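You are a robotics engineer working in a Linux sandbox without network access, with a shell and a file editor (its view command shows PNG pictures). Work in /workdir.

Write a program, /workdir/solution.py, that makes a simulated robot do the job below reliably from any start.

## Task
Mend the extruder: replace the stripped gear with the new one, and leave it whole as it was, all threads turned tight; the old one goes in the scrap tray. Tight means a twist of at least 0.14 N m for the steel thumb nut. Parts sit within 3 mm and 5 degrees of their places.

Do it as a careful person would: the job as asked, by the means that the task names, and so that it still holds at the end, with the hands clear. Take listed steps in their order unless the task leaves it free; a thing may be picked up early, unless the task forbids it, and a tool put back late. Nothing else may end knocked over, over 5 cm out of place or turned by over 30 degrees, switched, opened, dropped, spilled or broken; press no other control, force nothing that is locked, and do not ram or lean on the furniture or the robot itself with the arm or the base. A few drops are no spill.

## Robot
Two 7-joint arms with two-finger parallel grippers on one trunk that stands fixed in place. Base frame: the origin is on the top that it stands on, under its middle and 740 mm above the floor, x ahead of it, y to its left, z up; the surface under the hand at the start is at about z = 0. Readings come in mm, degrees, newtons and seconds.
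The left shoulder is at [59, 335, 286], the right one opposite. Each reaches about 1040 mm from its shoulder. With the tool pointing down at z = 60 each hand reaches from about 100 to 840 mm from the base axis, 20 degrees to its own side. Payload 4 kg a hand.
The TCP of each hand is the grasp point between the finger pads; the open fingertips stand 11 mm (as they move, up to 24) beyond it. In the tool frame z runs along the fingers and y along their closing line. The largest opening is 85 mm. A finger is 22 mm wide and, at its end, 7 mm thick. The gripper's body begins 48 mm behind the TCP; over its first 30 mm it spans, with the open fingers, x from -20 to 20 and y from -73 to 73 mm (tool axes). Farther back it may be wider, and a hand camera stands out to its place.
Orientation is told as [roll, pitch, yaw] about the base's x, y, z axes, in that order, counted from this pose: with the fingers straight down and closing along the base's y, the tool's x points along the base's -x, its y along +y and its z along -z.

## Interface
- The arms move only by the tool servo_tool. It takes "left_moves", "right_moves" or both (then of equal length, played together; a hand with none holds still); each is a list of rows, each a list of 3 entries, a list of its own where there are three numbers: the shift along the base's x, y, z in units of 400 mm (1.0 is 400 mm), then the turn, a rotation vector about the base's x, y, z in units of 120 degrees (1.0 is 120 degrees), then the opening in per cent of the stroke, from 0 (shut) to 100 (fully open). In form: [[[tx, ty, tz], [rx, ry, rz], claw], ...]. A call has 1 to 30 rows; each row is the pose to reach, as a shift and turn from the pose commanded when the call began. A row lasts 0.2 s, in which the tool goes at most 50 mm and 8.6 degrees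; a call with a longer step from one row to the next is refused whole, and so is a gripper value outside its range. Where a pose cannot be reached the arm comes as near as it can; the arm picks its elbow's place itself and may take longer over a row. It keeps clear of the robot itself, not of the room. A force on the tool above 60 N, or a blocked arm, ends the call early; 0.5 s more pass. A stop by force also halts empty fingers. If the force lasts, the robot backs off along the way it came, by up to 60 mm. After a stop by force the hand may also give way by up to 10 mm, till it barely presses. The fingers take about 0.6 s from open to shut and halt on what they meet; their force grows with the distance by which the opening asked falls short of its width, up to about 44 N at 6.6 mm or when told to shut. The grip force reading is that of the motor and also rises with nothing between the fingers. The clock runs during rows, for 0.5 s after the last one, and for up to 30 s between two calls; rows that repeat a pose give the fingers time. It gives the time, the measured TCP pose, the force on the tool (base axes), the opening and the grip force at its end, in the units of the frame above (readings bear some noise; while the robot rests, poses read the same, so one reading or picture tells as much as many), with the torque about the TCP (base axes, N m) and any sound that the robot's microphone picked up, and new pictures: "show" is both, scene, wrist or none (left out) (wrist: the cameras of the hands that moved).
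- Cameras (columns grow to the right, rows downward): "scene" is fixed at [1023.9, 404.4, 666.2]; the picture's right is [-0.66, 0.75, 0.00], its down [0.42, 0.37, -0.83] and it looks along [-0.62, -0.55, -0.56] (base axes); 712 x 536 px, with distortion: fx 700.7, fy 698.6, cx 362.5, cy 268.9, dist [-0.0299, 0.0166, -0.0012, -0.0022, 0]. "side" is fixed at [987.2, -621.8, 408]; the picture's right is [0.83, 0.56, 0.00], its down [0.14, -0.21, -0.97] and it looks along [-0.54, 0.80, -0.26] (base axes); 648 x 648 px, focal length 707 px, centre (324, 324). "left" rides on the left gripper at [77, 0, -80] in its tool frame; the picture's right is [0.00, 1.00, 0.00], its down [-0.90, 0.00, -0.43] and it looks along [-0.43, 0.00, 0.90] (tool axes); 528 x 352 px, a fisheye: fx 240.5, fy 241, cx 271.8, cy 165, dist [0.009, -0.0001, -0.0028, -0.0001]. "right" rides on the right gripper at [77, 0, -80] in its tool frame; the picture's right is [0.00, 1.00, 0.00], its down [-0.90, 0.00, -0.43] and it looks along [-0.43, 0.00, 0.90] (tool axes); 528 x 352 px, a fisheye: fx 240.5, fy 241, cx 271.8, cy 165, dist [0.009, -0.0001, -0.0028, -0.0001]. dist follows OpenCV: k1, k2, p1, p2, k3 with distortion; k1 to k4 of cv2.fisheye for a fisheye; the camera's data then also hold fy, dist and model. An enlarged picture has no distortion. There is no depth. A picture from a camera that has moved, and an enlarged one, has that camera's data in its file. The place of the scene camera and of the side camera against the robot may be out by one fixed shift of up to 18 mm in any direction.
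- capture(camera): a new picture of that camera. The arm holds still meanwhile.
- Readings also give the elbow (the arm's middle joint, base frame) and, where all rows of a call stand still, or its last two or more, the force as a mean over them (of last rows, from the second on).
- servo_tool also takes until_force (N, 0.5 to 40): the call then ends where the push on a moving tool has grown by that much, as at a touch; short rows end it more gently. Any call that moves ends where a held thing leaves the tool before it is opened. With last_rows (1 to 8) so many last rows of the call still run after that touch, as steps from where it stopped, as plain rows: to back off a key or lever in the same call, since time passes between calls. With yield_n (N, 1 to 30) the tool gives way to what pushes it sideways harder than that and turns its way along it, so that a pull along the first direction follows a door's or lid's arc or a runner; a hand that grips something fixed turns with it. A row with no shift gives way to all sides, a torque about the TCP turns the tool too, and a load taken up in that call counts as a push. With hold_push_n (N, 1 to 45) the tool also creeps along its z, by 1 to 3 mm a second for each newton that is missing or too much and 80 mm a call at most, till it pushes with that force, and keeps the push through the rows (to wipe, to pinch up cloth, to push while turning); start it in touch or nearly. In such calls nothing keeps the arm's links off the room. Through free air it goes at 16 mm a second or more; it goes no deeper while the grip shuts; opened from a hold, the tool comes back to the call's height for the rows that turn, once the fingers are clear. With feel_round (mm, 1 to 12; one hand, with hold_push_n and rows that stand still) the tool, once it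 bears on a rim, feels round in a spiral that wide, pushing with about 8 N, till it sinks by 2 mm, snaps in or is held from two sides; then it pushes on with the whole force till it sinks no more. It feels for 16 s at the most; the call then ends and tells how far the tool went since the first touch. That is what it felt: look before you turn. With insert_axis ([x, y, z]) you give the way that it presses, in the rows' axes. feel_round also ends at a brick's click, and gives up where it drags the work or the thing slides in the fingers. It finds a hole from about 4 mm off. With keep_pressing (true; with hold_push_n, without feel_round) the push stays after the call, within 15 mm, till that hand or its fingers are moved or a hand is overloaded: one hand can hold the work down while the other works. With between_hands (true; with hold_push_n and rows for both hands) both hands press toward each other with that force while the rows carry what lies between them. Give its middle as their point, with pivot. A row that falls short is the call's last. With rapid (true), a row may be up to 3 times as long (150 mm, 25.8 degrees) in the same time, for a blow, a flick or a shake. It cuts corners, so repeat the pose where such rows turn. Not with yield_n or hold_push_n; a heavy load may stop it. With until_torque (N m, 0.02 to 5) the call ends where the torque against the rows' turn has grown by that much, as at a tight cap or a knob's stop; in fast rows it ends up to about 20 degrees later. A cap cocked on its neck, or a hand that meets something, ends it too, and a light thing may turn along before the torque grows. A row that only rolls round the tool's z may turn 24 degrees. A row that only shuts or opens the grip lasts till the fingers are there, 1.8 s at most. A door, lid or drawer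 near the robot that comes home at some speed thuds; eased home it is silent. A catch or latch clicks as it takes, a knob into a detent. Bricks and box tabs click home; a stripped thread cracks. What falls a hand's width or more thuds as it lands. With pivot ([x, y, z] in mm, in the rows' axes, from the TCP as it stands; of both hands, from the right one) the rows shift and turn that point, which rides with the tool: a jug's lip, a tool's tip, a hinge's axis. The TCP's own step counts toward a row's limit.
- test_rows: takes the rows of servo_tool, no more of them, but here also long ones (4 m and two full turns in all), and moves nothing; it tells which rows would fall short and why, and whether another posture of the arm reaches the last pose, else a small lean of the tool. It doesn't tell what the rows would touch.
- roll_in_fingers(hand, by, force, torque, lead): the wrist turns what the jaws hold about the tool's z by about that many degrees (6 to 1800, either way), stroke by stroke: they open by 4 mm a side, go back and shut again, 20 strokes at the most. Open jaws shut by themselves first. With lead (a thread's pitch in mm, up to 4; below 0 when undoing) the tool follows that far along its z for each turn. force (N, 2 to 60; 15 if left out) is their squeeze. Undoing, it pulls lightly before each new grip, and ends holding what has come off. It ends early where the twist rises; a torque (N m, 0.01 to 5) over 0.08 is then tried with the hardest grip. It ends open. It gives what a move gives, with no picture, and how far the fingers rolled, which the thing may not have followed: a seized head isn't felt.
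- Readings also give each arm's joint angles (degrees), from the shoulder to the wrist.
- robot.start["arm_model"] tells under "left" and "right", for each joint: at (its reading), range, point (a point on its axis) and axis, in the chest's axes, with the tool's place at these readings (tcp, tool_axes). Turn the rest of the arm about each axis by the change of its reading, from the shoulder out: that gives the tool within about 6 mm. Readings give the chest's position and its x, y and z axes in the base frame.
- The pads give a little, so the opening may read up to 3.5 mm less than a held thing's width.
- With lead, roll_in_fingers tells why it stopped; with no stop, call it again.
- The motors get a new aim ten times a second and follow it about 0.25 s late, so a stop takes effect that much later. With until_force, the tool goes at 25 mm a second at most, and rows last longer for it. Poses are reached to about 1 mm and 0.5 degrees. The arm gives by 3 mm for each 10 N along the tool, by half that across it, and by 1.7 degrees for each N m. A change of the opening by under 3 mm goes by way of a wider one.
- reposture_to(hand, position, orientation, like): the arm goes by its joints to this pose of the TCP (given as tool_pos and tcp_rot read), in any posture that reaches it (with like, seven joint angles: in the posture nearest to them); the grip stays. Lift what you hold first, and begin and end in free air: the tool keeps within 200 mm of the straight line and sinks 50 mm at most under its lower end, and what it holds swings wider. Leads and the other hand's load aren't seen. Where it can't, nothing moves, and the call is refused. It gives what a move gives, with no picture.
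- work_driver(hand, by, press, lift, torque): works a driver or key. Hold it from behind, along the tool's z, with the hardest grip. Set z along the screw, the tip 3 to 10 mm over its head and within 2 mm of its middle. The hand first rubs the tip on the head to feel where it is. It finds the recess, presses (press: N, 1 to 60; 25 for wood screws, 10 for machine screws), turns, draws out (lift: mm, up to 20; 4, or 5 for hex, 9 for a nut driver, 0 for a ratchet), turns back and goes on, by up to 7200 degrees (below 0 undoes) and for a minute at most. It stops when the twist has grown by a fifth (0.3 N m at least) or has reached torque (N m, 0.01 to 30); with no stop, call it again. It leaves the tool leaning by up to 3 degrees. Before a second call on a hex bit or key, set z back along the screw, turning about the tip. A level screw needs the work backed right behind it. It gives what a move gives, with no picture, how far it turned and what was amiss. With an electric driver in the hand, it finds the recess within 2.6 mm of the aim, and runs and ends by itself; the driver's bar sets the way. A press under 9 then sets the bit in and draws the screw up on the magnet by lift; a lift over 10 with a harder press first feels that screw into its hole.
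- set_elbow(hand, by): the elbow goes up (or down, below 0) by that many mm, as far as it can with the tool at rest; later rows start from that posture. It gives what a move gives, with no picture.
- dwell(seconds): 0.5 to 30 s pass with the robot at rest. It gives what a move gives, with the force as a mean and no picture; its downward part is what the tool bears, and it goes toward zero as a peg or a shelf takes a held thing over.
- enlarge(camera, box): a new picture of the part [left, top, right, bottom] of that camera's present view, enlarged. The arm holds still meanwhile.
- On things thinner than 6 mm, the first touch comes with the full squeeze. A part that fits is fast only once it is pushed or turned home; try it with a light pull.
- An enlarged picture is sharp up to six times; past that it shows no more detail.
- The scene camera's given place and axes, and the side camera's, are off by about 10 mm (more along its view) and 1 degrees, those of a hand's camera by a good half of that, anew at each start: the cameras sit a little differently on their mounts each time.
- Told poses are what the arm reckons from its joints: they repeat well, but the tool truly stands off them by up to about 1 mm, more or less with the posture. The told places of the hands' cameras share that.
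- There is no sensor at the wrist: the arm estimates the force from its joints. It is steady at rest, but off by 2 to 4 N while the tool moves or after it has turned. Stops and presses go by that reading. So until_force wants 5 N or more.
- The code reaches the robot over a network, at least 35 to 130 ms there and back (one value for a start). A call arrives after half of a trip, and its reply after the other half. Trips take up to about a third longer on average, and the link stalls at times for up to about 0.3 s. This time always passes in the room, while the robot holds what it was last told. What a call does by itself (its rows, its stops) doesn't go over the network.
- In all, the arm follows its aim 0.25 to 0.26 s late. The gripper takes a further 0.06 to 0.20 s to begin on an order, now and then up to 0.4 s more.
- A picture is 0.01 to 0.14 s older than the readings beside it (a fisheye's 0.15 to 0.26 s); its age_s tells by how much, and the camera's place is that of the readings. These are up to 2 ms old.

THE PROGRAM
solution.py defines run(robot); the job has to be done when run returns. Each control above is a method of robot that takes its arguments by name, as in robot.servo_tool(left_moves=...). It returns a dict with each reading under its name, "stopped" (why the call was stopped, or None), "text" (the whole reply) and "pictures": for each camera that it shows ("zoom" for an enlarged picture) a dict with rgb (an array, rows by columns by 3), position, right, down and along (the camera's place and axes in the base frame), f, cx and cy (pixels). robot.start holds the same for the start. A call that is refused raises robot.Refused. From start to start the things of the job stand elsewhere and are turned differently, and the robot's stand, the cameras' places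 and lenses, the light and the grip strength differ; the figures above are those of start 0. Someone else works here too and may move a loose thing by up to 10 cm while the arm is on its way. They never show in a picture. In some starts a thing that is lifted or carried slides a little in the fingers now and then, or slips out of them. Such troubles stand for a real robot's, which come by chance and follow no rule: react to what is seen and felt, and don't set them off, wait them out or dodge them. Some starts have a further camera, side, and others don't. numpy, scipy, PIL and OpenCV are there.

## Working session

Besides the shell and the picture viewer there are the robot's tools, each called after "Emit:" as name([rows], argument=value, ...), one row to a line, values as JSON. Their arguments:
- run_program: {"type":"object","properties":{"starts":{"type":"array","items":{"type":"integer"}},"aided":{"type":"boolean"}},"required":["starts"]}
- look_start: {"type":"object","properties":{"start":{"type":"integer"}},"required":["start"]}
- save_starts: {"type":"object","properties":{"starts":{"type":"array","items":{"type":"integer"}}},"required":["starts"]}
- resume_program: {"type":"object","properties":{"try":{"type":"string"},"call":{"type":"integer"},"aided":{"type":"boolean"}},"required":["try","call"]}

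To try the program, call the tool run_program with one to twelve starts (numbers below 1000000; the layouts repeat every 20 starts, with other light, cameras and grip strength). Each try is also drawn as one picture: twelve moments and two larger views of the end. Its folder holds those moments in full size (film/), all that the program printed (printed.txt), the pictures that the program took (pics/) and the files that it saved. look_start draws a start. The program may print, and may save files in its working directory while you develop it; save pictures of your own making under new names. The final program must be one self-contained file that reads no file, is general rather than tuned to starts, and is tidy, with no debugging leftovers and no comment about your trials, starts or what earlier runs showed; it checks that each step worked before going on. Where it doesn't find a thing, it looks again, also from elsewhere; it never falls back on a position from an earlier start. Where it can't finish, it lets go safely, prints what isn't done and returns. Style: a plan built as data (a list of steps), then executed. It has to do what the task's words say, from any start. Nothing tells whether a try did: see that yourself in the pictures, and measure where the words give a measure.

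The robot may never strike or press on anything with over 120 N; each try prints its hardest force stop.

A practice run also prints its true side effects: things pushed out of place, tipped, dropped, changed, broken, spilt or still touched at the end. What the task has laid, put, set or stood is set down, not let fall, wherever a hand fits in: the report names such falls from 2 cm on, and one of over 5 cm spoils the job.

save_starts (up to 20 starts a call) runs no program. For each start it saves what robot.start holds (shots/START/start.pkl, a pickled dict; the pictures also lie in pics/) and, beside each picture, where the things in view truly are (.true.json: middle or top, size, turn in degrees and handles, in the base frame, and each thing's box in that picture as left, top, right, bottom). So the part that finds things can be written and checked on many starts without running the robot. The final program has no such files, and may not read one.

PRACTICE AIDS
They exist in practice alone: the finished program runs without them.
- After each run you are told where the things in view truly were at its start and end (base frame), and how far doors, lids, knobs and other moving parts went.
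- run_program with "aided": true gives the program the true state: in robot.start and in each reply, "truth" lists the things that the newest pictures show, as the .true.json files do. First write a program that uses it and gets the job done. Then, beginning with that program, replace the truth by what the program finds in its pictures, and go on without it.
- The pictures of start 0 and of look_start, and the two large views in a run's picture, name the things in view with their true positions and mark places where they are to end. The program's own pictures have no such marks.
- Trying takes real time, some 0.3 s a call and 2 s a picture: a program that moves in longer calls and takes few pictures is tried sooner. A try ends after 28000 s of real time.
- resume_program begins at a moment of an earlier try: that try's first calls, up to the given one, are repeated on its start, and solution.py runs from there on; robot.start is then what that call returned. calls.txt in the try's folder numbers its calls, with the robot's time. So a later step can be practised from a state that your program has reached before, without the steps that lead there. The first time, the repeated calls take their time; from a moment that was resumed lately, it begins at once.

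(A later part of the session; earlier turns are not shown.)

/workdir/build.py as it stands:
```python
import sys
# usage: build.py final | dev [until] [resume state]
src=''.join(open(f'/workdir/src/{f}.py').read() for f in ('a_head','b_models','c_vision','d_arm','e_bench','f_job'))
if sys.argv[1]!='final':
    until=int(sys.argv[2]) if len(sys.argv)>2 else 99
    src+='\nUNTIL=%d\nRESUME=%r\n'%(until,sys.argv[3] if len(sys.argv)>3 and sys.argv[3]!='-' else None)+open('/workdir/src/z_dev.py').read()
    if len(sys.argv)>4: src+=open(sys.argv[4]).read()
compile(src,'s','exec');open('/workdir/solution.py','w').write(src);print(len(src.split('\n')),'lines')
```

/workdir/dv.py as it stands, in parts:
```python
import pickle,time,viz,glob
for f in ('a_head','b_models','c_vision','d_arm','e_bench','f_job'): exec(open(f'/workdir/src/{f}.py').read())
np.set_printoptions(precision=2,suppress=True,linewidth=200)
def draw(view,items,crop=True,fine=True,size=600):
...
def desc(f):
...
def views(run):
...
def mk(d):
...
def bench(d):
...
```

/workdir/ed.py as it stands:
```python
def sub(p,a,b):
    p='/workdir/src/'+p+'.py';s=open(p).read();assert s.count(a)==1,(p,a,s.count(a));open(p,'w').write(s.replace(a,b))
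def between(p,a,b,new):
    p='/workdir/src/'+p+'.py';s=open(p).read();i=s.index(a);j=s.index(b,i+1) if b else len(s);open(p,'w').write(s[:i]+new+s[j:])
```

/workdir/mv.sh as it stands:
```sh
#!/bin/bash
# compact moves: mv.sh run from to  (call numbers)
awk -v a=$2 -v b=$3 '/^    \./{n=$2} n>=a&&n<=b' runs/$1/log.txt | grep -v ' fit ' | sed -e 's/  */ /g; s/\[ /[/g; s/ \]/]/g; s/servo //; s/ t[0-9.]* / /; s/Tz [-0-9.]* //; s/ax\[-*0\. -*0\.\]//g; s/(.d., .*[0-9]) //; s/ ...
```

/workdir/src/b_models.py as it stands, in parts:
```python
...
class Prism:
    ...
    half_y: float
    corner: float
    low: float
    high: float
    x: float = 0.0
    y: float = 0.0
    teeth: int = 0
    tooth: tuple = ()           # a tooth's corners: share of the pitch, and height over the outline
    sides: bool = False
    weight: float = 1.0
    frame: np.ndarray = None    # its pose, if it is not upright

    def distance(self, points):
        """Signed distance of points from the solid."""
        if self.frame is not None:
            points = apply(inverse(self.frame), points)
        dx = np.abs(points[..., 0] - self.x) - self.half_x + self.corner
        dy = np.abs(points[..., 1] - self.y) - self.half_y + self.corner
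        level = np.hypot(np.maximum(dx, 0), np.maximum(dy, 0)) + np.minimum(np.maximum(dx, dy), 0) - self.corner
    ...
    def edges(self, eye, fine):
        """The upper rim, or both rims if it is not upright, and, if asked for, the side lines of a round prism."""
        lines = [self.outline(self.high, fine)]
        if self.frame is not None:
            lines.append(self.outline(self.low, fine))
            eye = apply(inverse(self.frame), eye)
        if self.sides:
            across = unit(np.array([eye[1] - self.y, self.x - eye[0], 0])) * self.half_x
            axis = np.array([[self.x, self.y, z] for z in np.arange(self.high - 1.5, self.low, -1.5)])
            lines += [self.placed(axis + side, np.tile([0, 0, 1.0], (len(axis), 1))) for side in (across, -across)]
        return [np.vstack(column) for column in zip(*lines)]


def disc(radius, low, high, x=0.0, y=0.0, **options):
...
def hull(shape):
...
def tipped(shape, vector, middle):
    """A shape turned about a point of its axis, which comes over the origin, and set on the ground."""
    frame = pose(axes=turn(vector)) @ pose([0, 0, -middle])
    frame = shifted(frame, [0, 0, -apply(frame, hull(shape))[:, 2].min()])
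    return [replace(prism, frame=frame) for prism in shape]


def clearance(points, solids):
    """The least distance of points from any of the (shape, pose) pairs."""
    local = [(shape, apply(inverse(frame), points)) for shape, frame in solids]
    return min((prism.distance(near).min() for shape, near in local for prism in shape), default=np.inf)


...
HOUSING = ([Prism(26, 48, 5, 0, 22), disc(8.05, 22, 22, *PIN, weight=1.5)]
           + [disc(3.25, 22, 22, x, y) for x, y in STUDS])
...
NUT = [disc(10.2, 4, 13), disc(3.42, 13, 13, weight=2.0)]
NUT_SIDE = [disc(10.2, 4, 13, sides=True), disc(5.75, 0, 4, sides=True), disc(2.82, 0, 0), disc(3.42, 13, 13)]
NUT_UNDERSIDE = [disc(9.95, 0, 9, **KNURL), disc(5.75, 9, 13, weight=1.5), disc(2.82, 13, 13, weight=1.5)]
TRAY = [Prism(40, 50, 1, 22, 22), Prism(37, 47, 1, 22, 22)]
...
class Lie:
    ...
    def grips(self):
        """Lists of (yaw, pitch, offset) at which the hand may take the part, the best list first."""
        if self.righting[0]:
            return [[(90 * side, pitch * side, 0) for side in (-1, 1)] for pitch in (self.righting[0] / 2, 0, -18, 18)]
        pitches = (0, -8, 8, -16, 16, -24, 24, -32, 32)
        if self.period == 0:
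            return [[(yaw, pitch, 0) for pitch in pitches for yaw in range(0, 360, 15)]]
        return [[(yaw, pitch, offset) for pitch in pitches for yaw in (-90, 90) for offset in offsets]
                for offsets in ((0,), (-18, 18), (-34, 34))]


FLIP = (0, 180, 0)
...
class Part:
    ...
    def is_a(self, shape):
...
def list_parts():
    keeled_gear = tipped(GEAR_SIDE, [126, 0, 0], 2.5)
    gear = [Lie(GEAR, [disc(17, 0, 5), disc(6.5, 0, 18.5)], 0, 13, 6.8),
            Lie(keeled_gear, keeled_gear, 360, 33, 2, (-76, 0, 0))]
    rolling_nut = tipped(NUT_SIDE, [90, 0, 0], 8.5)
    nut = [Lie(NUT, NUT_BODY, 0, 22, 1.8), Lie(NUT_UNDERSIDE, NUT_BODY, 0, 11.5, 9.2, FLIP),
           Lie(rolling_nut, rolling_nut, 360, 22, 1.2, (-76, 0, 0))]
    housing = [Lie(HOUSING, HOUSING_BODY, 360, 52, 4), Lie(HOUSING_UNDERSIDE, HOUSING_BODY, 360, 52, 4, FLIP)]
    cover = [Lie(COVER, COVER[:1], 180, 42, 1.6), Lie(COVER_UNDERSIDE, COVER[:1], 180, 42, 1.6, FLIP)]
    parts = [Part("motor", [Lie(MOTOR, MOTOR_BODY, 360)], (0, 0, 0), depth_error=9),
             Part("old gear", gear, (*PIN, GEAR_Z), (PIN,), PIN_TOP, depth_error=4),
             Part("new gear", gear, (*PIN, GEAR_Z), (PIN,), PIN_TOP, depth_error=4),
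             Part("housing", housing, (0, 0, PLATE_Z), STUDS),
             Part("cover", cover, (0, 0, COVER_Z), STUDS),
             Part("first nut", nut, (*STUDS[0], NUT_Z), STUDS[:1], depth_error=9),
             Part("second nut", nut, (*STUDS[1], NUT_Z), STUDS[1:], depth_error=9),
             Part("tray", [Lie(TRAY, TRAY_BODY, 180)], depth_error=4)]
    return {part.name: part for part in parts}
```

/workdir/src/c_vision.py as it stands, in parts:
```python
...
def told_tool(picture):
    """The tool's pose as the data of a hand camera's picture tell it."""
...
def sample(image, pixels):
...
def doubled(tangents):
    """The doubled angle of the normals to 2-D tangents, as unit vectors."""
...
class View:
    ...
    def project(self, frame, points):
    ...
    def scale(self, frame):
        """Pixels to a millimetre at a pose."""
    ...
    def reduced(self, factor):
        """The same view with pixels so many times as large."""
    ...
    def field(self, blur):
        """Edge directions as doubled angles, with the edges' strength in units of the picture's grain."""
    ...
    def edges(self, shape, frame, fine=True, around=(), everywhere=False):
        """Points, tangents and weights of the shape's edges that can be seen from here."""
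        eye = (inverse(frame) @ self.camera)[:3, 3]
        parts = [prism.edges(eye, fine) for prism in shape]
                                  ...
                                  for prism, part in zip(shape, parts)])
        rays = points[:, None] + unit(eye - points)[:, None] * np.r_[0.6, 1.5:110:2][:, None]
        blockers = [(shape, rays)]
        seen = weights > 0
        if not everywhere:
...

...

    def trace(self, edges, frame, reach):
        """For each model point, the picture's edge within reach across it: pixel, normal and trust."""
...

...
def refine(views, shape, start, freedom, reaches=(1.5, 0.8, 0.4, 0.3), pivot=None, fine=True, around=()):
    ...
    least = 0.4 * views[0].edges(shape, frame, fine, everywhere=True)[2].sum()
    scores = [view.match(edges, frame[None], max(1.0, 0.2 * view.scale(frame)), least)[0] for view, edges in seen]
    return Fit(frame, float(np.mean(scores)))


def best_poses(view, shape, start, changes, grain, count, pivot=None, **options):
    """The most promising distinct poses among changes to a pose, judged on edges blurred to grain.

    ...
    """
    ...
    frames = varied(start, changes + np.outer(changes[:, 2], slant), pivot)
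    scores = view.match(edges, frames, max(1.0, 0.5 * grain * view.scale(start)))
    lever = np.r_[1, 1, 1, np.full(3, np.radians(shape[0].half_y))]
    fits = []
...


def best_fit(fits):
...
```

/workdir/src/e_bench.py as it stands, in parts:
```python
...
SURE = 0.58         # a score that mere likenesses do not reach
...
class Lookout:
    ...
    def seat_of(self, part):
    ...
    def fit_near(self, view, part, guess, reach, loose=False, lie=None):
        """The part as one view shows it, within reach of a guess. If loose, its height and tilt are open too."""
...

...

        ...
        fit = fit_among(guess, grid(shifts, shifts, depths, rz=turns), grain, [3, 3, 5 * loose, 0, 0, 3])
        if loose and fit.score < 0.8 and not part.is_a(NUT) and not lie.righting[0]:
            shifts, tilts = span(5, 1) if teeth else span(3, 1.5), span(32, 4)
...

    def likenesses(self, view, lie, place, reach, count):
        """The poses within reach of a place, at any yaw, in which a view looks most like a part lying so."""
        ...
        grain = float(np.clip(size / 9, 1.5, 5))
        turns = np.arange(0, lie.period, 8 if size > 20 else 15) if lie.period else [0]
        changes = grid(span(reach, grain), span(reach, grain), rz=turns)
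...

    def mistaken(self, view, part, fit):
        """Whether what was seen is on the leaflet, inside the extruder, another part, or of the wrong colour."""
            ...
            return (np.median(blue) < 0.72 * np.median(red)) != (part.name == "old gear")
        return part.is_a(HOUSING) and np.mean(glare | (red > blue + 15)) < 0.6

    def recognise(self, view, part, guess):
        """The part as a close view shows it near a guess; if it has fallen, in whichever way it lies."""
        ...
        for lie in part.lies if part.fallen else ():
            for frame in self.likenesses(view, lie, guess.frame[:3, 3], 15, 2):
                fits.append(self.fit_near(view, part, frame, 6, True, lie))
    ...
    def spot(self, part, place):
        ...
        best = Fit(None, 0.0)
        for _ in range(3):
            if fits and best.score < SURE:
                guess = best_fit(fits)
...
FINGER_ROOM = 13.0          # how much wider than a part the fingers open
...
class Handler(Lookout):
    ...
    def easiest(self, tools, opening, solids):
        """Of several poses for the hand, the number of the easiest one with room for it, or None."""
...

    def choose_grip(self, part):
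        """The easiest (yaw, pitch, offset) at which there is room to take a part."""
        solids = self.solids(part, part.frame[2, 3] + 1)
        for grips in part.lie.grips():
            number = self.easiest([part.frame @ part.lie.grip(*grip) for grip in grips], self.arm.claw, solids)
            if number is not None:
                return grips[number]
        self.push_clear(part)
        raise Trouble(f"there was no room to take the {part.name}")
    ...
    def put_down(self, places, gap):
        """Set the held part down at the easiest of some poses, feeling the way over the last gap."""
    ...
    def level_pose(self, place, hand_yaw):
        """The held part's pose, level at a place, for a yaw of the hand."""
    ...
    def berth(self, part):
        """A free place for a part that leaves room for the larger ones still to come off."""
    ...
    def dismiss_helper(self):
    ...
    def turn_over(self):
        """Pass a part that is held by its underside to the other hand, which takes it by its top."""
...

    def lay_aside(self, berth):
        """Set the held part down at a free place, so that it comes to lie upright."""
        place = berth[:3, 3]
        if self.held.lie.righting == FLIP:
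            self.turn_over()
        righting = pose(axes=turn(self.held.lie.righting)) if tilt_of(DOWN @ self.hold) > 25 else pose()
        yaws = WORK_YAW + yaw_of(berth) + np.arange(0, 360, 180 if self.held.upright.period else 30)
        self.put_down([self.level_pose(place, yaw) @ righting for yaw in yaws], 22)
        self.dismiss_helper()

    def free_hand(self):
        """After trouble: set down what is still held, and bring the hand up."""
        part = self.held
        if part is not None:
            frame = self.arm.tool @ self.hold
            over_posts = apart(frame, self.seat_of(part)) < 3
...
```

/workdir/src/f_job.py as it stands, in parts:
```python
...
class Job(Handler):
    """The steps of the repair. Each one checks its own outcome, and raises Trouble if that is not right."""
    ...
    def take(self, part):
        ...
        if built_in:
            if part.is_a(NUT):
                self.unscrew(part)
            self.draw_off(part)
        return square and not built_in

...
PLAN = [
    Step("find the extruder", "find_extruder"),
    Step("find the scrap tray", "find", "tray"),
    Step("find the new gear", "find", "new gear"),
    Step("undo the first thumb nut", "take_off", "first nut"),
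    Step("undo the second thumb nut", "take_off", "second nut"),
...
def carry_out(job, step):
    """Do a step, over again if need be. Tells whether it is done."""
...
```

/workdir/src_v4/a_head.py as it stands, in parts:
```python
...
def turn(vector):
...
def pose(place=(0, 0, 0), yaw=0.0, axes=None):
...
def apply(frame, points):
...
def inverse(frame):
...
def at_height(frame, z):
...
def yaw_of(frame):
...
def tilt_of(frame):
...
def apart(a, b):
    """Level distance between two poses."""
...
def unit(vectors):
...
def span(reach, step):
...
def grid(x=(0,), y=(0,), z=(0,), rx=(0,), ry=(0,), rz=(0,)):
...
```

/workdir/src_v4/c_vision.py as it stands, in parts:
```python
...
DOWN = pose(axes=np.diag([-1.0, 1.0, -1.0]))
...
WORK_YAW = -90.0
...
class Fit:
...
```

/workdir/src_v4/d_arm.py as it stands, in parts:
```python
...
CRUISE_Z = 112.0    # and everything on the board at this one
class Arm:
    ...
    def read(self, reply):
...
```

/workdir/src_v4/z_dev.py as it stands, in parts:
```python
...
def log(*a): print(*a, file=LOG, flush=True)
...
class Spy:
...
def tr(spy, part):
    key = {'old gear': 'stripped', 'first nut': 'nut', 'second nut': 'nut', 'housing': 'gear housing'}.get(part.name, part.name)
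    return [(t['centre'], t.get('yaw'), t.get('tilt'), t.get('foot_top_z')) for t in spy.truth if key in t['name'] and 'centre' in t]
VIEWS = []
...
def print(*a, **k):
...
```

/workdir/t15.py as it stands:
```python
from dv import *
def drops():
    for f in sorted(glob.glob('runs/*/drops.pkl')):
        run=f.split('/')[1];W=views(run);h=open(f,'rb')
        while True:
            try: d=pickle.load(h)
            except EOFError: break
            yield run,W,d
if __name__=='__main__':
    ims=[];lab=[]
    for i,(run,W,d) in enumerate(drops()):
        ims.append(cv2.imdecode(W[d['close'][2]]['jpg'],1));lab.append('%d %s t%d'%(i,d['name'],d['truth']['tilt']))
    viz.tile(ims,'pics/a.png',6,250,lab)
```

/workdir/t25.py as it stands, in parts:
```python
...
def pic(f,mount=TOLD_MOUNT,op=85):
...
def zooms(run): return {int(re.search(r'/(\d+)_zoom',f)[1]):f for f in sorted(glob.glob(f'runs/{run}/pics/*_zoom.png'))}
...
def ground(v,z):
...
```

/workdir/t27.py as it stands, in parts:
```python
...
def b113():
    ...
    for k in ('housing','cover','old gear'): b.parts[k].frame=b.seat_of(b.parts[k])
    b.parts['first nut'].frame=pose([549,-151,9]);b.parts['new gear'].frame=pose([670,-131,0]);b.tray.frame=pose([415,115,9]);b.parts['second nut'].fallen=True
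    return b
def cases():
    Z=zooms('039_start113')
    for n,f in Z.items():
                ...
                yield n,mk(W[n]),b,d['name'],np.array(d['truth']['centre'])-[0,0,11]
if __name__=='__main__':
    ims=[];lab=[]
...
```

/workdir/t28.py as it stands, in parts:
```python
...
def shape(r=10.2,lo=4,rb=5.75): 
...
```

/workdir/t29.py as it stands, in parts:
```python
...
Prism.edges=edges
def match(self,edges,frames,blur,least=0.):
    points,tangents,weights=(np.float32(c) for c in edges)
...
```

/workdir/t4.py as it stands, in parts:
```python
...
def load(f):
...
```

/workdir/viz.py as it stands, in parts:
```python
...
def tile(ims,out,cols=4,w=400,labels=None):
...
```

```bash
cd /workdir && cat > e.py <<'EOF'
from ed import *
sub('b_models','''    sides: bool = False
''','''    sides: bool = False
    bulge: float = 0.0          # how far its side stands out from its rims
''')
sub('b_models','''0])) * self.half_x
''','''0])) * (self.half_x + self.bulge)
''')
sub('b_models','''[0, 0, -apply(frame, hull(shape))[:, 2].min()])''','''[0, 0, shape[0].bulge - apply(frame, hull(shape))[:, 2].min()])''')
between('b_models','NUT_SIDE = ','NUT_UNDERSIDE = ','''NUT_SIDE = [disc(10.2, 4.3, 13, sides=True, bulge=0.7), disc(5.75, 0, 4.3, sides=True),
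            disc(2.82, 0, 0, weight=0.5), disc(3.42, 13, 13, weight=0.5)]
''')
sub('b_models','''def clearance(points''','''def is_tipped(shape):
    return shape[0].frame is not None


def clearance(points''')
sub('b_models','''        if self.righting[0]:
''','''        if is_tipped(self.shape):
''')
sub('c_vision','''        rays = points[:, None] + unit''','''        if is_tipped(shape):
            weights *= np.linalg.norm(np.cross(tangents, unit(eye - points)), axis=1)
        rays = points[:, None] + unit''')
between('c_vision','    def match(self','    def trace(self','''    def match(self, edges, frames, blur, crosswise, least=0.0):
        """How well the picture's edges run along the model's, from -1 to 1, for each of many poses.

        If crosswise, the worse of the model's two main directions counts, so that no straight edge passes for it.
        """
        points, tangents, weights = (np.float32(column) for column in edges)
        if len(points) < 8:
            return np.zeros(len(frames))
        groups = weights[:, None]
        if crosswise:
            middle = frames[len(frames) // 2]
            ways = doubled(self.project(middle, points + tangents) - self.project(middle, points))
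            groups = groups * np.float32(1.01 + np.outer(ways @ unit(weights @ ways), [1, -1]))
        directions = self.field(blur)[1]
        scores = []
        for chunk in np.array_split(np.float32(inverse(self.camera) @ frames), len(frames) // 2000 + 1):
            axes = chunk[:, :3, :3].transpose(0, 2, 1)
            local = points @ axes + chunk[:, None, :3, 3]
            pixels = self.pixels(local)
            wanted = doubled(self.pixels(local + tangents @ axes) - pixels)
            scores.append(np.einsum("mnk,mnk->mn", sample(directions, pixels), wanted) @ groups / groups.sum(0))
        return np.concatenate(scores).min(1) * weights.sum() / max(weights.sum(), least)

''')
sub('c_vision','''    scores = [view.match(edges, frame[None], max(1.0, 0.2 * view.scale(frame)), least)[0] for view, edges in seen]
''','''    scores = [view.match(edges, frame[None], max(1.0, 0.2 * view.scale(frame)), is_tipped(shape), least)[0]
              for view, edges in seen]
''')
sub('c_vision','''0.5 * grain * view.scale(start)))
''','''0.5 * grain * view.scale(start)), is_tipped(shape))
''')
sub('e_bench','and not lie.righting[0]:','and not is_tipped(lie.shape):')
between('e_bench','        turns = np.arange(0, lie.period, 8 if','    def mistaken','''        yaws, turns = [0], np.arange(0, lie.period, 8 if size > 20 else 15) if lie.period else [0]
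        if is_tipped(lie.shape):
            grain = min(grain, reach / 18)
            yaws, turns = np.arange(0, 360, min(12 * grain, 15)), [0]
        changes = grid(span(reach, grain), span(reach, grain), rz=turns)
        view = view.reduced(0.4 * grain * view.scale(pose(place)))
        fits = [fit for yaw in yaws for fit in
                best_poses(view, lie.shape, pose(place, yaw), changes, grain, count, fine=False, everywhere=True)]
        return [fit.frame for fit in sorted(fits, key=lambda fit: -fit.score)[:count]]

''')
sub('e_bench','''guess.frame[:3, 3], 15, 2):''','''guess.frame[:3, 3], 15, 4 if is_tipped(lie.shape) else 2):''')
sub('e_bench','''        return part.is_a(HOUSING) and np.mean(glare | (red > blue + 15)) < 0.6
''','''        if part.is_a(NUT):
            return np.mean(red < 0.7 * blue) > 0.4
        return part.is_a(HOUSING) and np.mean(glare | (red > blue + 15)) < 0.6
''')
EOF
python e.py; cat > t30.py <<'EOF'
from t27 import *
from multiprocessing import Pool
cv2.setNumThreads(1)
POS=[c for c in cases() if c[0] in (308,314,320,328,357,359,363,366,537,544,550,558,566,591,678,682,755,798,827,864,145,148,151,154)]
Z=zooms('039_start113');NEG=[];WIDE=[]
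for n,f in Z.items():
    if n<299: continue
    v=pic(f,mount,35);u=v.project(pose(),[[619,-2,20]])[0];c=ground(v,20)-[0,0,11]
    if v.focal>800 and not (abs(u-264)<300).all() and c[0]>330 and (n<370 or n>536): NEG.append((n,v,b113(),'second nut',c))
    if v.focal<800 and n<370 and (abs(u-264)<255).all() and abs(c[:2]-[620,-1]).max()<130: WIDE.append((n,v,b113(),'second nut',c))
OLD=[]
for i,(run,W,d) in enumerate(drops()):
    if i in (1,2,4,5,8,9,10,11,15,22,26):
        for n in d['zoom']+d['close'][::2]:
            b=bench(W[n]);b.parts[d['name']].fallen=True;OLD.append((i,mk(W[n]),b,d['name'],np.r_[d['truth']['centre'][:2],max(0,d['truth']['foot_top_z'][0]) if i!=8 else 9]))
def one(a):
    n,v,b,name,c=(POS,NEG,OLD)[a[0]][a[1]];p=b.parts[name];f=b.recognise(v,p,Fit(pose(c),1,p.lies[0]));return n,p.lies.index(f.lie),int(100*f.score),apart(f.frame,pose(c))
def wide(i):
    n,v,b,name,c=WIDE[i];p=b.parts[name];t=time.time()
    F=[b.fit_near(v,p,g,2,lie=l) for l in p.lies for g in b.likenesses(v,l,c,130,8)];F=[f for f in F if f.score>.2 and not b.mistaken(v,p,f)];o=[]
    while F and len(o)<5:
        g=best_fit(F);F=[f for f in F if apart(f.frame,g.frame)>8];o.append('L%d %d%s'%(p.lies.index(g.lie),100*g.score,'*' if apart(g.frame,pose([620,-1,0]))<12 else ''))
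    return n,o,'%.0fs'%(time.time()-t)
if __name__=='__main__':
  with Pool(2) as pool:
    print('pos',' '.join('L%d:%d%s'%(l,s,'X'*int(e>5)) for n,l,s,e in pool.map(one,[(0,i) for i in range(len(POS))])))
    print('neg',len(NEG),' '.join('%d:L%d:%d'%(n,l,s) for n,l,s,e in sorted(pool.map(one,[(1,i) for i in range(len(NEG))]),key=lambda x:-x[2])[:14]))
    print('old',' '.join('%d:L%d:%d'%(n,l,s) for n,l,s,e in pool.map(one,[(2,i) for i in range(len(OLD))])))
    for r in pool.map(wide,range(len(WIDE))): print(*r)
EOF
OMP_NUM_THREADS=1 OPENBLAS_NUM_THREADS=1 python t30.py
```

```text
Shell command timed out.
Tool interaction exceeded 880.0 seconds.
```

```bash

```

```text
(no output)
```

```bash
cd /workdir; ps aux | grep -c "[t]30.py"; pkill -f t30.py; free -m; for d in $(ls -td /tmp/bash_jobs.*/* | head -3); do echo $d; tail -c 1500 $d/stdout | grep -v bash_jobs | head -8; tail -c 300 $d/stderr; done 2>&1 | tail -20; grep -c is_tipped src/*.py
```

```text
0
               total        used        free      shared  buff/cache   available
Mem:            3984         329        3715          13         127        3655
Swap:              0           0           0
/tmp/bash_jobs.1000/26c6b48bc9bd
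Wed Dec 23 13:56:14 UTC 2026
0
               total        used        free      shared  buff/cache   available
Mem:            3984         329        3715          13         127        3655
Swap:              0           0           0
/tmp/bash_jobs.1000/97c29515996b
src/a_head.py:0
src/b_models.py:2
src/c_vision.py:3
src/d_arm.py:0
src/e_bench.py:3
src/f_job.py:0
src/z_dev.py:0
```

```bash
cd /workdir && python - <<'EOF'
s=open('t30.py').read()
s=s.replace("p.lies[0]));return","p.lies[0]));v.fields.clear();return")
s=s.replace("  with Pool(2) as pool:","  class pool: map=staticmethod(lambda f,a:list(map(f,a)))\n  if 1:")
open('t30.py','w').write(s)
EOF
ulimit -v 3000000; time OMP_NUM_THREADS=1 OPENBLAS_NUM_THREADS=1 timeout 500 python -u t30.py
```

```text
pos L2:52 L2:55 L2:41 L2:52 L2:65 L2:64 L2:53 L2:64 L2:60 L2:58 L2:54 L2:44 L2:52 L2:60 L2:57 L2:47 L2:42 L2:61 L2:44 L2:65 L2:68 L2:43 L2:70 L2:60
neg 127 313:L1:48 330:L2:39 742:L2:39 625:L2:38 670:L2:37 568:L2:36 669:L2:36 814:L2:36 599:L0:35 815:L2:35 300:L1:34 607:L2:34 302:L0:33 614:L2:33
old 1:L1:73 1:L1:72 1:L1:70 1:L1:73 2:L1:78 2:L1:74 2:L1:75 2:L1:72 4:L0:50 4:L0:63 4:L1:68 4:L1:61 5:L0:0 5:L0:0 5:L0:0 5:L0:0 8:L1:50 8:L1:60 8:L1:48 8:L1:60 9:L0:89 9:L0:90 9:L0:93 9:L0:85 10:L1:72 10:L1:75 10:L1:63 10:L1:77 11:L1:74 11:L1:73 11:L1:71 11:L1:67 15:L1:65 15:L1:85 15:L1:70 15:L1:46 22:L1:72 22:L1:70 22:L1:74 22:L1:67 26:L0:74 26:L0:71 26:L0:74 26:L0:72
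299 ['L1 56', 'L0 39', 'L1 34*', 'L0 31*', 'L1 29'] 8s
305 ['L2 54', 'L0 46', 'L1 39', 'L1 37*', 'L1 32'] 9s
317 ['L2 45', 'L1 40', 'L1 33*', 'L0 31*', 'L1 27*'] 9s
327 ['L0 42*', 'L0 30*', 'L2 26', 'L1 21*'] 11s
real	7m39.923s
user	7m17.907s
sys	0m8.116s
```

```bash
cd /workdir && cat > t31.py <<'EOF'
import sys
exec(open('dv.py').read().replace('/workdir/src/','/workdir/'+sys.argv[1]+'/'))
exec(open('t15.py').read().replace('from dv import *','').replace("__main__","no"))
for i,(run,W,d) in enumerate(drops()):
    if i in (4,5,8):
        for n in d['zoom']+d['close']:
            b=bench(W[n]);p=b.parts[d['name']];p.fallen=True;c=np.r_[d['truth']['centre'][:2],max(0,d['truth']['foot_top_z'][0]) if i!=8 else 9]
            f=b.recognise(mk(W[n]),p,Fit(pose(c),1,p.lies[0]));print('%d:L%d:%d'%(i,p.lies.index(f.lie),100*f.score),end=' ')
        print(c-b.motor.frame[:3,3])
EOF
for s in src_v4 src; do timeout 200 python t31.py $s; done
cat > e.py <<'EOF'
from ed import *
sub('e_bench','''        for _ in range(3):
            if fits and best.score < SURE:''','''        for _ in range(5 if part.fallen else 3):
            if fits and best.score < SURE:''')
EOF
python e.py
cat > x5.py <<'EOF'

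def run(robot):
    """resume 039_start113 at call 254: the second nut has fallen"""
    global JOB
    spy = Spy(robot); spy.start = pickle.load(open('/workdir/shots/113/start.pkl', 'rb'))
    JOB = job = Job(spy); job.cruise_z = CRUISE_Z; arm = job.arm; arm.claw = 0.0
    arm.mount, cover = pickle.load(open('/workdir/cal113.pkl', 'rb'))
    arm.picture_offset = np.mean([arm.read(robot.dwell(seconds=.5)) and arm.tool[:3, 3] for _ in range(4)], 0) - told_tool(robot.capture(camera='right')['pictures']['right'])[:3, 3]
    job.motor.frame = at_height(cover, 0)
    for k in ('housing', 'cover', 'old gear'): job.parts[k].frame = job.seat_of(job.parts[k])
    job.parts['first nut'].frame = pose([549, -151, 9]); job.parts['new gear'].frame = pose([670, -131, 0]); job.tray.frame = pose([415, 115, 9])
    p = job.parts['second nut']; p.fallen = True; p.frame = pose([540, 0, 9])
    log('STEP', 0)
    print(carry_out(job, PLAN[4]), desc(p.frame))
ATTEMPTS = 3
EOF
python build.py dev 99 - x5.py
```

```text
4:L0:50 4:L0:63 4:L1:68 4:L1:71 4:L1:61 4:L1:69 [ 19.45 -70.28   9.  ]
5:L0:0 5:L0:0 5:L0:0 5:L0:0 5:L0:0 5:L0:0 [-172.55  160.72    0.  ]
8:L1:51 8:L1:67 8:L1:51 8:L1:45 8:L1:63 8:L1:57 [-29.55 108.72   9.  ]
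4:L0:50 4:L0:63 4:L1:68 4:L1:71 4:L1:61 4:L1:69 [ 19.45 -70.28   9.  ]
5:L0:0 5:L0:0 5:L0:0 5:L0:0 5:L0:0 5:L0:0 [-172.55  160.72    0.  ]
8:L1:50 8:L1:60 8:L1:48 8:L1:54 8:L1:60 8:L1:57 [-29.55 108.72   9.  ]
1639 lines
```

Emit:
save_starts(starts=[113])

```text
shots/113: start.pkl, pics/000_scene.true.json, pics/000_right.true.json, pics/000_left.true.json, pics/000_side.true.json
```

Emit:
resume_program(try="039_start113", call=254, aided=true)

```text
start 113: the program ran to its end; ended at 1793 s after 409 calls; force stops 0; side effects: extruder nut1 on the floor; picture: runs/041_start113/film.png
truly, at the start (base frame, mm): new gear middle [670.0, -131.0, 9.0], turned 46.0 degrees; gear housing middle [490.0, -51.0, 66.0], turned 90.0 degrees; housing cover middle [490.0, -50.0, 81.0], turned 90.0 degrees; steel thumb nut middle [504.0, -89.0, 92.0], turned 90.0 degrees; steel thumb nut middle [476.0, -11.0, 92.0], turned 90.0 degrees; scrap tray top [415.0, 115.0, 13.0], turned 90.0 degrees; scrap tray middle [415.0, 115.0, 20.0], turned 90.0 degrees; extruder motor middle [490.0, -50.0, 53.0], turned 90.0 degrees; extruder project board middle [490.0, -50.0, 25.0], turned 90.0 degrees; extruder leaflet middle [194.0, -25.0, 133.0], turned 87.0 degrees; yellow patch plug middle [388.0, -428.0, 14.0], turned 90.0 degrees; yellow patch lead middle [255.0, -428.0, 12.0]; blue t-shirt middle [273.0, 423.0, 34.0], its own corners (two of the hem, then the upper outer ends) [[274.0, 492.0, 2.0], [273.0, 436.0, 1.0], [180.0, 395.0, 1.0], [355.0, 482.0, 5.0]], the middle of its top edge [268.0, 332.0, 2.0], 21% lying open
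truly, at the end (base frame, mm): new gear middle [670.0, -131.0, 9.0], turned 46.0 degrees; gear housing middle [490.0, -52.0, 66.0], turned 90.0 degrees; housing cover middle [490.0, -51.0, 82.0], turned 90.0 degrees; steel thumb nut middle [549.0, -151.0, 16.0], turned 126.0 degrees; steel thumb nut middle [492.0, 1743.0, -729.0], turned 128.0 degrees; scrap tray top [415.0, 115.0, 13.0], turned 90.0 degrees; extruder motor middle [490.0, -50.0, 53.0], turned 90.0 degrees; extruder project board middle [490.0, -50.0, 25.0], turned 90.0 degrees; blue t-shirt middle [273.0, 423.0, 34.0], its own corners (two of the hem, then the upper outer ends) [[274.0, 492.0, 2.0], [273.0, 436.0, 1.0], [180.0, 395.0, 1.0], [355.0, 482.0, 5.0]], the middle of its top edge [268.0, 332.0, 2.0], 21% lying open; scrap tray middle [415.0, 115.0, 20.0], turned 90.0 degrees; yellow patch plug middle [388.0, -428.0, 14.0], turned 90.0 degrees
undo the second thumb nut: the second nut does not lie right
undo the second thumb nut: a move was cut short (stopped in row 1 (right hand): the held thing left the tool; the commanded pose is now the measured one)
undo the second thumb nut: there was no room to take the second nut
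False [472.74 -11.24  74.84] y-86.7 ax[0. 0.]
```

```bash
cd /workdir; grep -v "   fit \|^    \." runs/041_start113/log.txt | sed 's/  */ /g; s/ax\[-*0\. -*0\.\]//' | cut -c1-190 | head -30
```

```text
STEP 0
 MEASURE 68 second nut L2 [620.7 -0.28 9. ] y128.4  s0.67 [([549.0, -151.0, 16.0], 126.0, 0, [9.0, 22.0]), ([619.0, -2.0, 20.0], 128.0, 90, [7.0, 33.0])]
 FEEL short 0.19
 PICK second nut False [ 0.05 0.21 -25.52] y-89.4 ax[0. 0.2] [([549.0, -151.0, 16.0], 126.0, 0, [9.0, 22.0]), ([620.0, -2.0, 20.0], 128.0, 90, [6.0, 34.0])]
 FEEL short -0.91
 MEASURE 148 second nut L2 [610.1 -51.3 9. ] y178.7  s0.65 [([549.0, -151.0, 16.0], 126.0, 0, [9.0, 22.0]), ([610.0, -53.0, 20.0], -180.0, 90, [6.0, 33.0])]
 FEEL short 0.10
 PICK second nut False [ 0.56 0.14 -25.91] y-89.2 ax[-0.1 -0.1] [([549.0, -151.0, 16.0], 126.0, 0, [9.0, 22.0]), ([610.0, -53.0, 20.0], 179.0, 90, [7.0, 33.0])]
 FEEL short 0.19
 MEASURE 227 second nut L2 [610.03 -50.2 9. ] y179.3  s0.65 [([549.0, -151.0, 16.0], 126.0, 0, [9.0, 22.0]), ([610.0, -52.0, 20.0], -179.0, 90, [7.0, 33.0])]
 FEEL short -0.61
 PICK second nut False [ -0.41 0.23 -24.98] y-89.0 ax[0.3 0.1] [([549.0, -151.0, 16.0], 126.0, 0, [9.0, 22.0]), ([609.0, -52.0, 20.0], -179.0, 90, [6.0, 33.0])]
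 FEEL short 0.62
 MEASURE 272 second nut L2 [609.14 -51.23 9. ] y178.3  s0.64 [([549.0, -151.0, 16.0], 126.0, 0, [9.0, 22.0]), ([609.0, -53.0, 20.0], 180.0, 90, [6.0, 33.0])]
!! undo the second thumb nut: the second nut does not lie right
 MEASURE 300 second nut L2 [609.06 -50.94 9. ] y-1.5  s0.66 [([549.0, -151.0, 16.0], 126.0, 0, [9.0, 22.0]), ([609.0, -53.0, 20.0], 180.0, 90, [6.0, 33.0])]
 FEEL short -0.37
 PICK second nut False [ 5.03 -0.41 -30.01] y90.2 ax[-35.3 -0.1] [([549.0, -151.0, 16.0], 126.0, 0, [9.0, 22.0]), ([609.0, -54.0, 20.0], 180.0, 90, [6.0, 33.0])]
!! undo the second thumb nut: a move was cut short (stopped in row 1 (right hand): the held thing left the tool; the commanded pose is now the measured one)
 MEASURE 378 second nut L2 [472.74 -11.24 74.84] y-86.7  s0.43 [([549.0, -151.0, 16.0], 126.0, 0, [9.0, 22.0]), ([492.0, 1743.0, -729.0], 128.0, 90, [-741.0, -717.0])]
 MEASURE 383 second nut L2 [513.89 -92. 9. ] y-0.1  s0.22 [([549.0, -151.0, 16.0], 126.0, 0, [9.0, 22.0]), ([492.0, 1743.0, -729.0], 128.0, 90, [-741.0, -717.0])]
 MEASURE 389 second nut L2 [382.22 151.68 9. ] y-88.1  s0.34 [([549.0, -151.0, 16.0], 126.0, 0, [9.0, 22.0]), ([492.0, 1743.0, -729.0], 128.0, 90, [-741.0, -717.0])]
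 MEASURE 394 second nut L2 [ 672.5 -135.61 -0. ] y107.2  s0.32 [([549.0, -151.0, 16.0], 126.0, 0, [9.0, 22.0]), ([492.0, 1743.0, -729.0], 128.0, 90, [-741.0, -717.0])]
 MEASURE 399 second nut L2 [621.58 166.34 9. ] y89.9  s0.34 [([549.0, -151.0, 16.0], 126.0, 0, [9.0, 22.0]), ([492.0, 1743.0, -729.0], 128.0, 90, [-741.0, -717.0])]
 MEASURE 404 second nut L1 [ 671.04 -131.92 21.54] y19.6  s0.38 [([549.0, -151.0, 16.0], 126.0, 0, [9.0, 22.0]), ([492.0, 1743.0, -729.0], 128.0, 90, [-741.0, -717.0])]
!! undo the second thumb nut: there was no room to take the second nut
!! False [472.74 -11.24 74.84] y-86.7  
```

```bash
cd /workdir && F=1 J=1 ./mv.sh 041_start113 301 314 | grep -v "PICK\|!!"; F=1 ./mv.sh 041_start113 72 78 | grep -v "PICK\|!!"; python - <<'EOF'
from dv import *
W=views('041_start113');ns=[n for n in W if 296<n<314];print(ns)
viz.tile([cv2.imdecode(W[n]['jpg'],1) for n in ns[-4:]],'pics/a.png',4,380,[str(n) for n in ns[-4:]])
EOF
```

```text
 . 301 [554.7 -51.8 134.5] [0.2 0.2 -91.4] F [-1.6 0. -0.6] op 35.2 0.1 j [2 59 -64 73 52 77 25] 
 . 302 [608.7 -81.6 137.] [0.1 38.2 -91.6] F [-1.7 -0.7 -0.4] op 35.2 0.0 j [-27 74 -81 82 46 54 46] 
 . 303 [607.9 -81.2 55.8] [0. 38.1 -91.6] F [-1.2 -0.2 0.6] op 35.2 0.1 j [-27 81 -76 84 51 48 47] 
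 . 305 [608.2 -65.7 35.4] [-0.1 38.1 -90.] F [0.6 -0.8 -0.2] op 35.2 0.0 j [-24 83 -75 82 52 47 49] {'uf': 6.0} 
 FEEL short -0.37
 . 306 [609.1 -65.6 36.] [-0.1 38.1 -90.] F [0.6 -0.7 0.5] op 21.2 42.0 j [-24 83 -75 82 52 48 49] 
 . 308 [608.4 -65.6 138.4] [-0.1 38.1 -90.] F [0.1 -0.9 -0.1] op 21.2 41.8 j [-25 74 -81 80 46 56 46] 
 . 309 [608.8 -65.7 138.2] [-21.4 -32.3 126.1] F [0.7 -1.4 -3.6] op 0.0 32.6 j [-14 54 -40 80 -8 46 -66] ['heard: thud']
 . 310 [609.2 -65.7 138.7] [-21.5 -32.2 126.3] F [-0.2 -0.7 -2.] op 0.0 33.0 j [-14 54 -40 80 -8 46 -66] stopped in row 1 (right hand): the held thing left the tool; the 
 . 311 [609.7 -65.9 138.4] [0.5 37.9 -89.7] F [-0.5 0.2 -2.3] op 0.0 33.4 j [-24 71 -77 80 41 53 50] 
 . 312 [606.9 -78.5 208.7] [-0.2 -0.1 -90.1] F [0.6 -0.3 -1.2] op 0.0 32.7 j [3 56 -60 56 46 88 41] 
 . 72 [621.6 -0.4 34.4] [0.1 0. -141.6] F [-0.1 -2.1 0.6] op 34.8 0.1 {'uf': 6.0} 
 FEEL short 0.19
 . 73 [621.8 -0.4 34.7] [0.1 0. -141.6] F [-0.1 -1.8 1.] op 21.2 42.0 
 . 75 [621.4 -0.9 137.] [0.1 0. -141.7] F [1. -1.1 0.3] op 21.2 41.8 
 . 76 [621.7 -1.2 137.2] [-0.3 0. -90.3] F [1.6 0. 1.9] op 21.2 41.6 
 . 77 [608.9 -50.2 137.3] [-0.1 -0.1 -90.2] F [2.7 -0.2 1.4] op 21.2 41.8 
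 . 78 [609.7 -50.4 56.2] [0. 0. -90.2] F [2.2 0.1 2.1] op 21.2 41.7 
[297, 298, 300, 304, 307, 313]
```

View /workdir/pics/a.png

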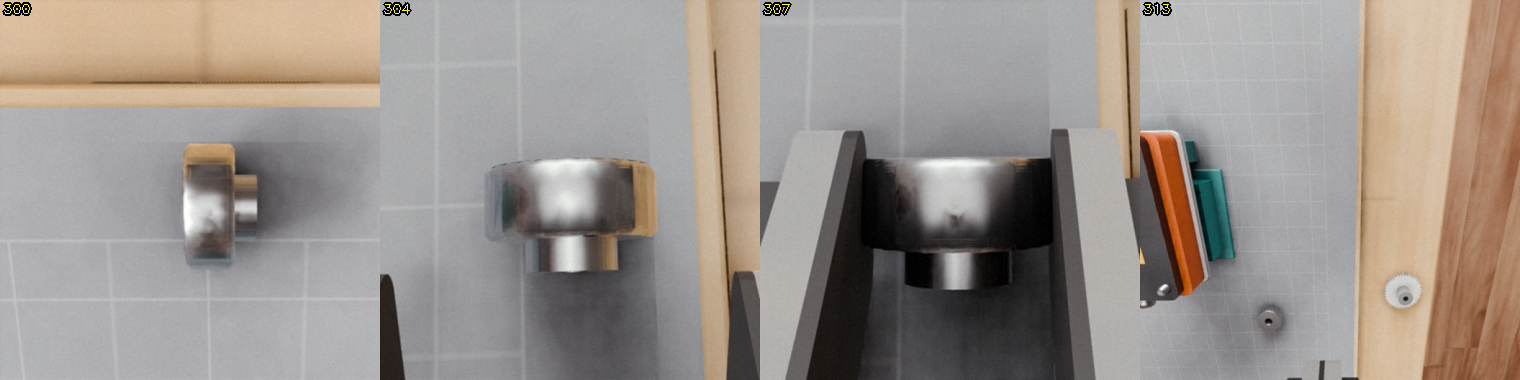

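```bash
cd /workdir && grep "fit 300\|fit 304\|fit 307" runs/041_start113/log.txt | sed 's/  */ /g; s/ax\[-*0\. -*0\.\]//' | grep L2; timeout 200 python - <<'EOF'
from dv import *
W=views('041_start113');d=W[300];v=mk(d);b=bench(d);p=b.parts['second nut'];l=p.lies[2];ims=[]
for y in (178.5,-1.5):
    f=b.fit_near(v,p,pose([609,-51,9],y),3,False,l);print(desc(f),b.mistaken(v,p,f),v.camera[:3,3]);ims.append(draw(v,[(l.shape,f.frame)],size=380))
w=v.reduced(.4*.83*v.scale(f.frame))
print([(y,round(best_poses(w,l.shape,pose([609,-51,9],y),grid(span(15,.83),span(15,.83)),.83,1,fine=False,everywhere=True)[0].score,2)) for y in (-10,0,10,170,180,190)])
d=W[304];v=mk(d)
for y in (180,0):
    f=b.fit_near(v,p,pose([609,-51,9],y),3,False,l);print(desc(f));ims.append(draw(v,[(l.shape,f.frame)],size=380))
viz.tile(ims,'pics/a.png',4,380,list('abcd'))
EOF
```

```text
 fit 300 second nut r3 [609.04 -50.91 8.68] y-1.6  s0.61 L2 0.2s
 fit 300 second nut r10 [608.99 -50.86 5.93] y-1.2  s0.66 L2 0.2s
 fit 300 second nut r6 [608.98 -50.85 5.9 ] y-1.0  s0.66 L2 0.1s
 fit 300 second nut r6 [616.1 -57.85 10.08] y100.5  s0.27 L2 0.1s
 fit 300 second nut r6 [608.94 -51.04 8.2 ] y-82.2  s0.22 L2 0.1s
 fit 300 second nut r6 [609.03 -50.97 7.49] y-2.8  s0.55 L2 0.1s
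 fit 304 second nut r3 [608.95 -50.94 9. ] y0.1  s0.33 L2 0.2s
 fit 307 second nut r2 [608.48 -51.1 9. ] y0.2  s0.51 L2 0.2s
[609.05 -51.3    9.  ] yaw 178.16 axis [0. 0.] score 0.65 False [626.07 -56.52 193.76]
[609.06 -50.91   9.  ] yaw -1.67 axis [0. 0.] score 0.60 False [626.07 -56.52 193.76]
[(-10, 0.31), (0, 0.35), (10, 0.23), (170, 0.25), (180, 0.27), (190, 0.25)]
[608.96 -51.27   9.  ] yaw -179.80 axis [0. 0.] score 0.69
[608.97 -50.57   9.  ] yaw -2.95 axis [0. 0.] score 0.40
```

View /workdir/pics/a.png

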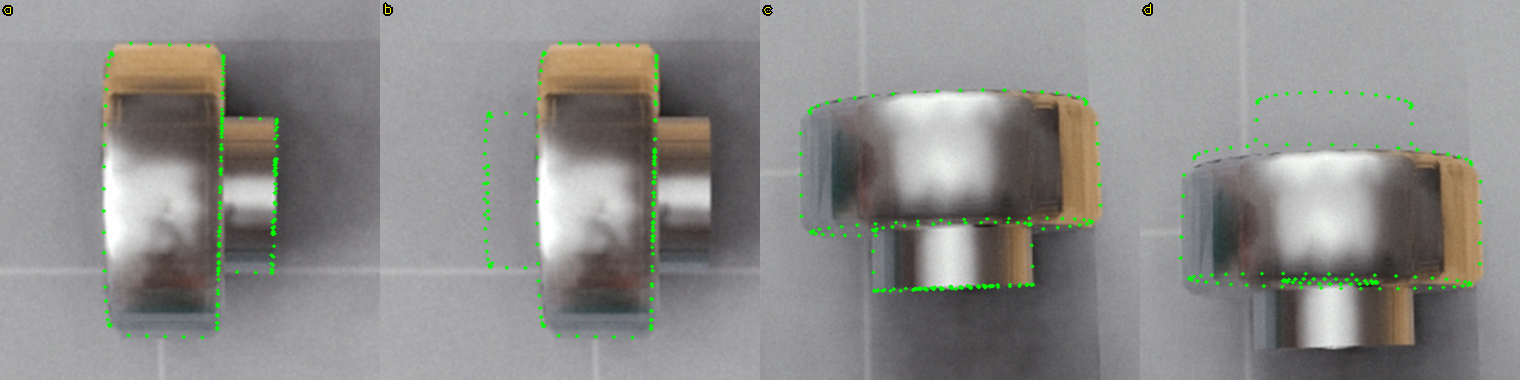

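```bash
cd /workdir && cat > e.py <<'EOF'
from ed import *
sub('b_models','disc(5.75, 0, 4.3, sides=True),','disc(5.75, 0, 4.3, sides=True, weight=2.0),')
sub('b_models','[90, 0, 0], 8.5)','[90, 0, 0], 4.3)')
sub('e_bench','15, 4 if is_tipped','15, 8 if is_tipped')
sub('e_bench','''        for grips in part.lie.grips():
            number = self.easiest([part.frame @ part.lie.grip(*grip) for grip in grips], self.arm.claw, solids)
            if number is not None:
                return grips[number]
''','''        for grips in part.lie.grips():
            grip = self.easiest_grip(part, part.frame, grips)
            if grip:
                return grip
''')
sub('e_bench','''    def choose_grip(self, part):
        """The easiest (yaw, pitch, offset) at which there is room to take a part."""
        solids = self.solids(part, part.frame[2, 3] + 1)
''','''    def easiest_grip(self, part, frame, grips):
        """The easiest (yaw, pitch, offset) at which there is room to take a part from a pose, or None."""
        tools = [frame @ part.lie.grip(*grip) for grip in grips]
        number = self.easiest(tools, part.lie.width + FINGER_ROOM, self.solids(part, frame[2, 3] + 1))
        return None if number is None else grips[number]

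    def choose_grip(self, part):
''')
between('e_bench','    def lay_aside','    def free_hand','''    def lay_aside(self, berth):
        """Set the held part down at a free place: upright, or else so that it can be righted from there."""
        part = self.held
        if part.lie.righting == FLIP:
            self.turn_over()
        yaws = WORK_YAW + yaw_of(berth) + np.arange(0, 360, 180 if part.upright.period else 30)
        places = [self.level_pose(berth[:3, 3], yaw) for yaw in yaws]
        if tilt_of(DOWN @ self.hold) > 25:
            places = [place @ pose(axes=turn(part.lie.righting)) for place in places]
        elif is_tipped(part.lie.shape):
            places = [place for place in places if self.easiest_grip(part, place, part.lie.grips()[0])] or places
        self.put_down(places, 22)
        self.dismiss_helper()

''')
EOF
python e.py; python - <<'EOF'
s=open('t30.py').read()
s=s.replace("def one(a):","W=views('041_start113')\nfor n in (148,227,272,297,298,300,304):\n    b=bench(W[n]);b.parts['second nut'].fallen=True;POS.append((n,mk(W[n]),b,'second nut',np.array([609.5,-53,9])))\nNEG=NEG[::3];OLD=OLD[::3];WIDE=[]\ndef one(a):").replace("'X'*int(e>5)","'X'*int(e>4.5)")
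open('t30.py','w').write(s)
EOF
ulimit -v 3000000; OMP_NUM_THREADS=1 OPENBLAS_NUM_THREADS=1 timeout 500 python -u t30.py; python build.py dev 99 - x5.py
```

```text
pos L2:51 L2:57 L2:43 L2:51 L2:65 L2:61 L2:52 L2:62 L2:62 L2:54 L2:53 L2:47 L2:47 L2:60 L2:55 L2:49 L2:43 L2:64 L2:47 L2:60 L2:69 L0:39 L2:68 L2:57 L2:58X L2:59 L2:58X L0:44 L2:61X L2:58X L2:68
neg 43 313:L1:48 614:L2:42 306:L2:38 644:L2:38 330:L2:36 336:L2:36 607:L2:36 637:L2:36 300:L1:34 625:L2:34 670:L1:31 815:L1:31 743:L1:30 689:L1:28
old 1:L1:73 1:L1:73 2:L1:75 4:L0:63 5:L0:0 5:L0:0 8:L1:48 9:L0:90 10:L1:72 10:L1:77 11:L1:71 15:L1:85 22:L1:72 22:L1:67 26:L0:74
1647 lines
```

Emit:
resume_program(try="039_start113", call=254, aided=true)

```text
start 113: the program ran to its end; ended at 1317 s after 246 calls; force stops 0; side effects: extruder cover is still touched; picture: runs/042_start113/film.png
truly, at the start (base frame, mm): new gear middle [670.0, -131.0, 9.0], turned 46.0 degrees; gear housing middle [490.0, -51.0, 66.0], turned 90.0 degrees; housing cover middle [490.0, -50.0, 81.0], turned 90.0 degrees; steel thumb nut middle [504.0, -89.0, 92.0], turned 90.0 degrees; steel thumb nut middle [476.0, -11.0, 92.0], turned 90.0 degrees; scrap tray top [415.0, 115.0, 13.0], turned 90.0 degrees; scrap tray middle [415.0, 115.0, 20.0], turned 90.0 degrees; extruder motor middle [490.0, -50.0, 53.0], turned 90.0 degrees; extruder project board middle [490.0, -50.0, 25.0], turned 90.0 degrees; extruder leaflet middle [194.0, -25.0, 133.0], turned 87.0 degrees; yellow patch plug middle [388.0, -428.0, 14.0], turned 90.0 degrees; yellow patch lead middle [255.0, -428.0, 12.0]; blue t-shirt middle [273.0, 423.0, 34.0], its own corners (two of the hem, then the upper outer ends) [[274.0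, 492.0, 2.0], [273.0, 436.0, 1.0], [180.0, 395.0, 1.0], [355.0, 482.0, 5.0]], the middle of its top edge [268.0, 332.0, 2.0], 21% lying open
truly, at the end (base frame, mm): new gear middle [670.0, -131.0, 9.0], turned 46.0 degrees; gear housing middle [491.0, -52.0, 66.0], turned 90.0 degrees; housing cover middle [491.0, -50.0, 81.0], turned 90.0 degrees; steel thumb nut middle [549.0, -151.0, 16.0], turned 126.0 degrees; steel thumb nut middle [608.0, -50.0, 20.0], turned -90.0 degrees; scrap tray top [415.0, 115.0, 13.0], turned 90.0 degrees; extruder motor middle [490.0, -50.0, 53.0], turned 90.0 degrees; extruder project board middle [490.0, -50.0, 25.0], turned 90.0 degrees; scrap tray middle [415.0, 115.0, 20.0], turned 90.0 degrees; blue t-shirt middle [273.0, 423.0, 34.0], its own corners (two of the hem, then the upper outer ends) [[274.0, 492.0, 2.0], [273.0, 436.0, 1.0], [180.0, 395.0, 1.0], [355.0, 482.0, 5.0]], the middle of its top edge [268.0, 332.0, 2.0], 21% lying open; extruder leaflet middle [194.0, -25.0, 133.0], turned 87.0 degrees; yellow patch plug middle [388.0, -428.0, 14.0], turned 90.0 degrees
undo the second thumb nut: the fingers met something on their way to the second nut
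undo the second thumb nut: the fingers met something on their way to the second nut
undo the second thumb nut: the fingers met something on their way to the second nut
False [610.3  -50.65   9.  ] y-90.2 ax[0. 0.]
```

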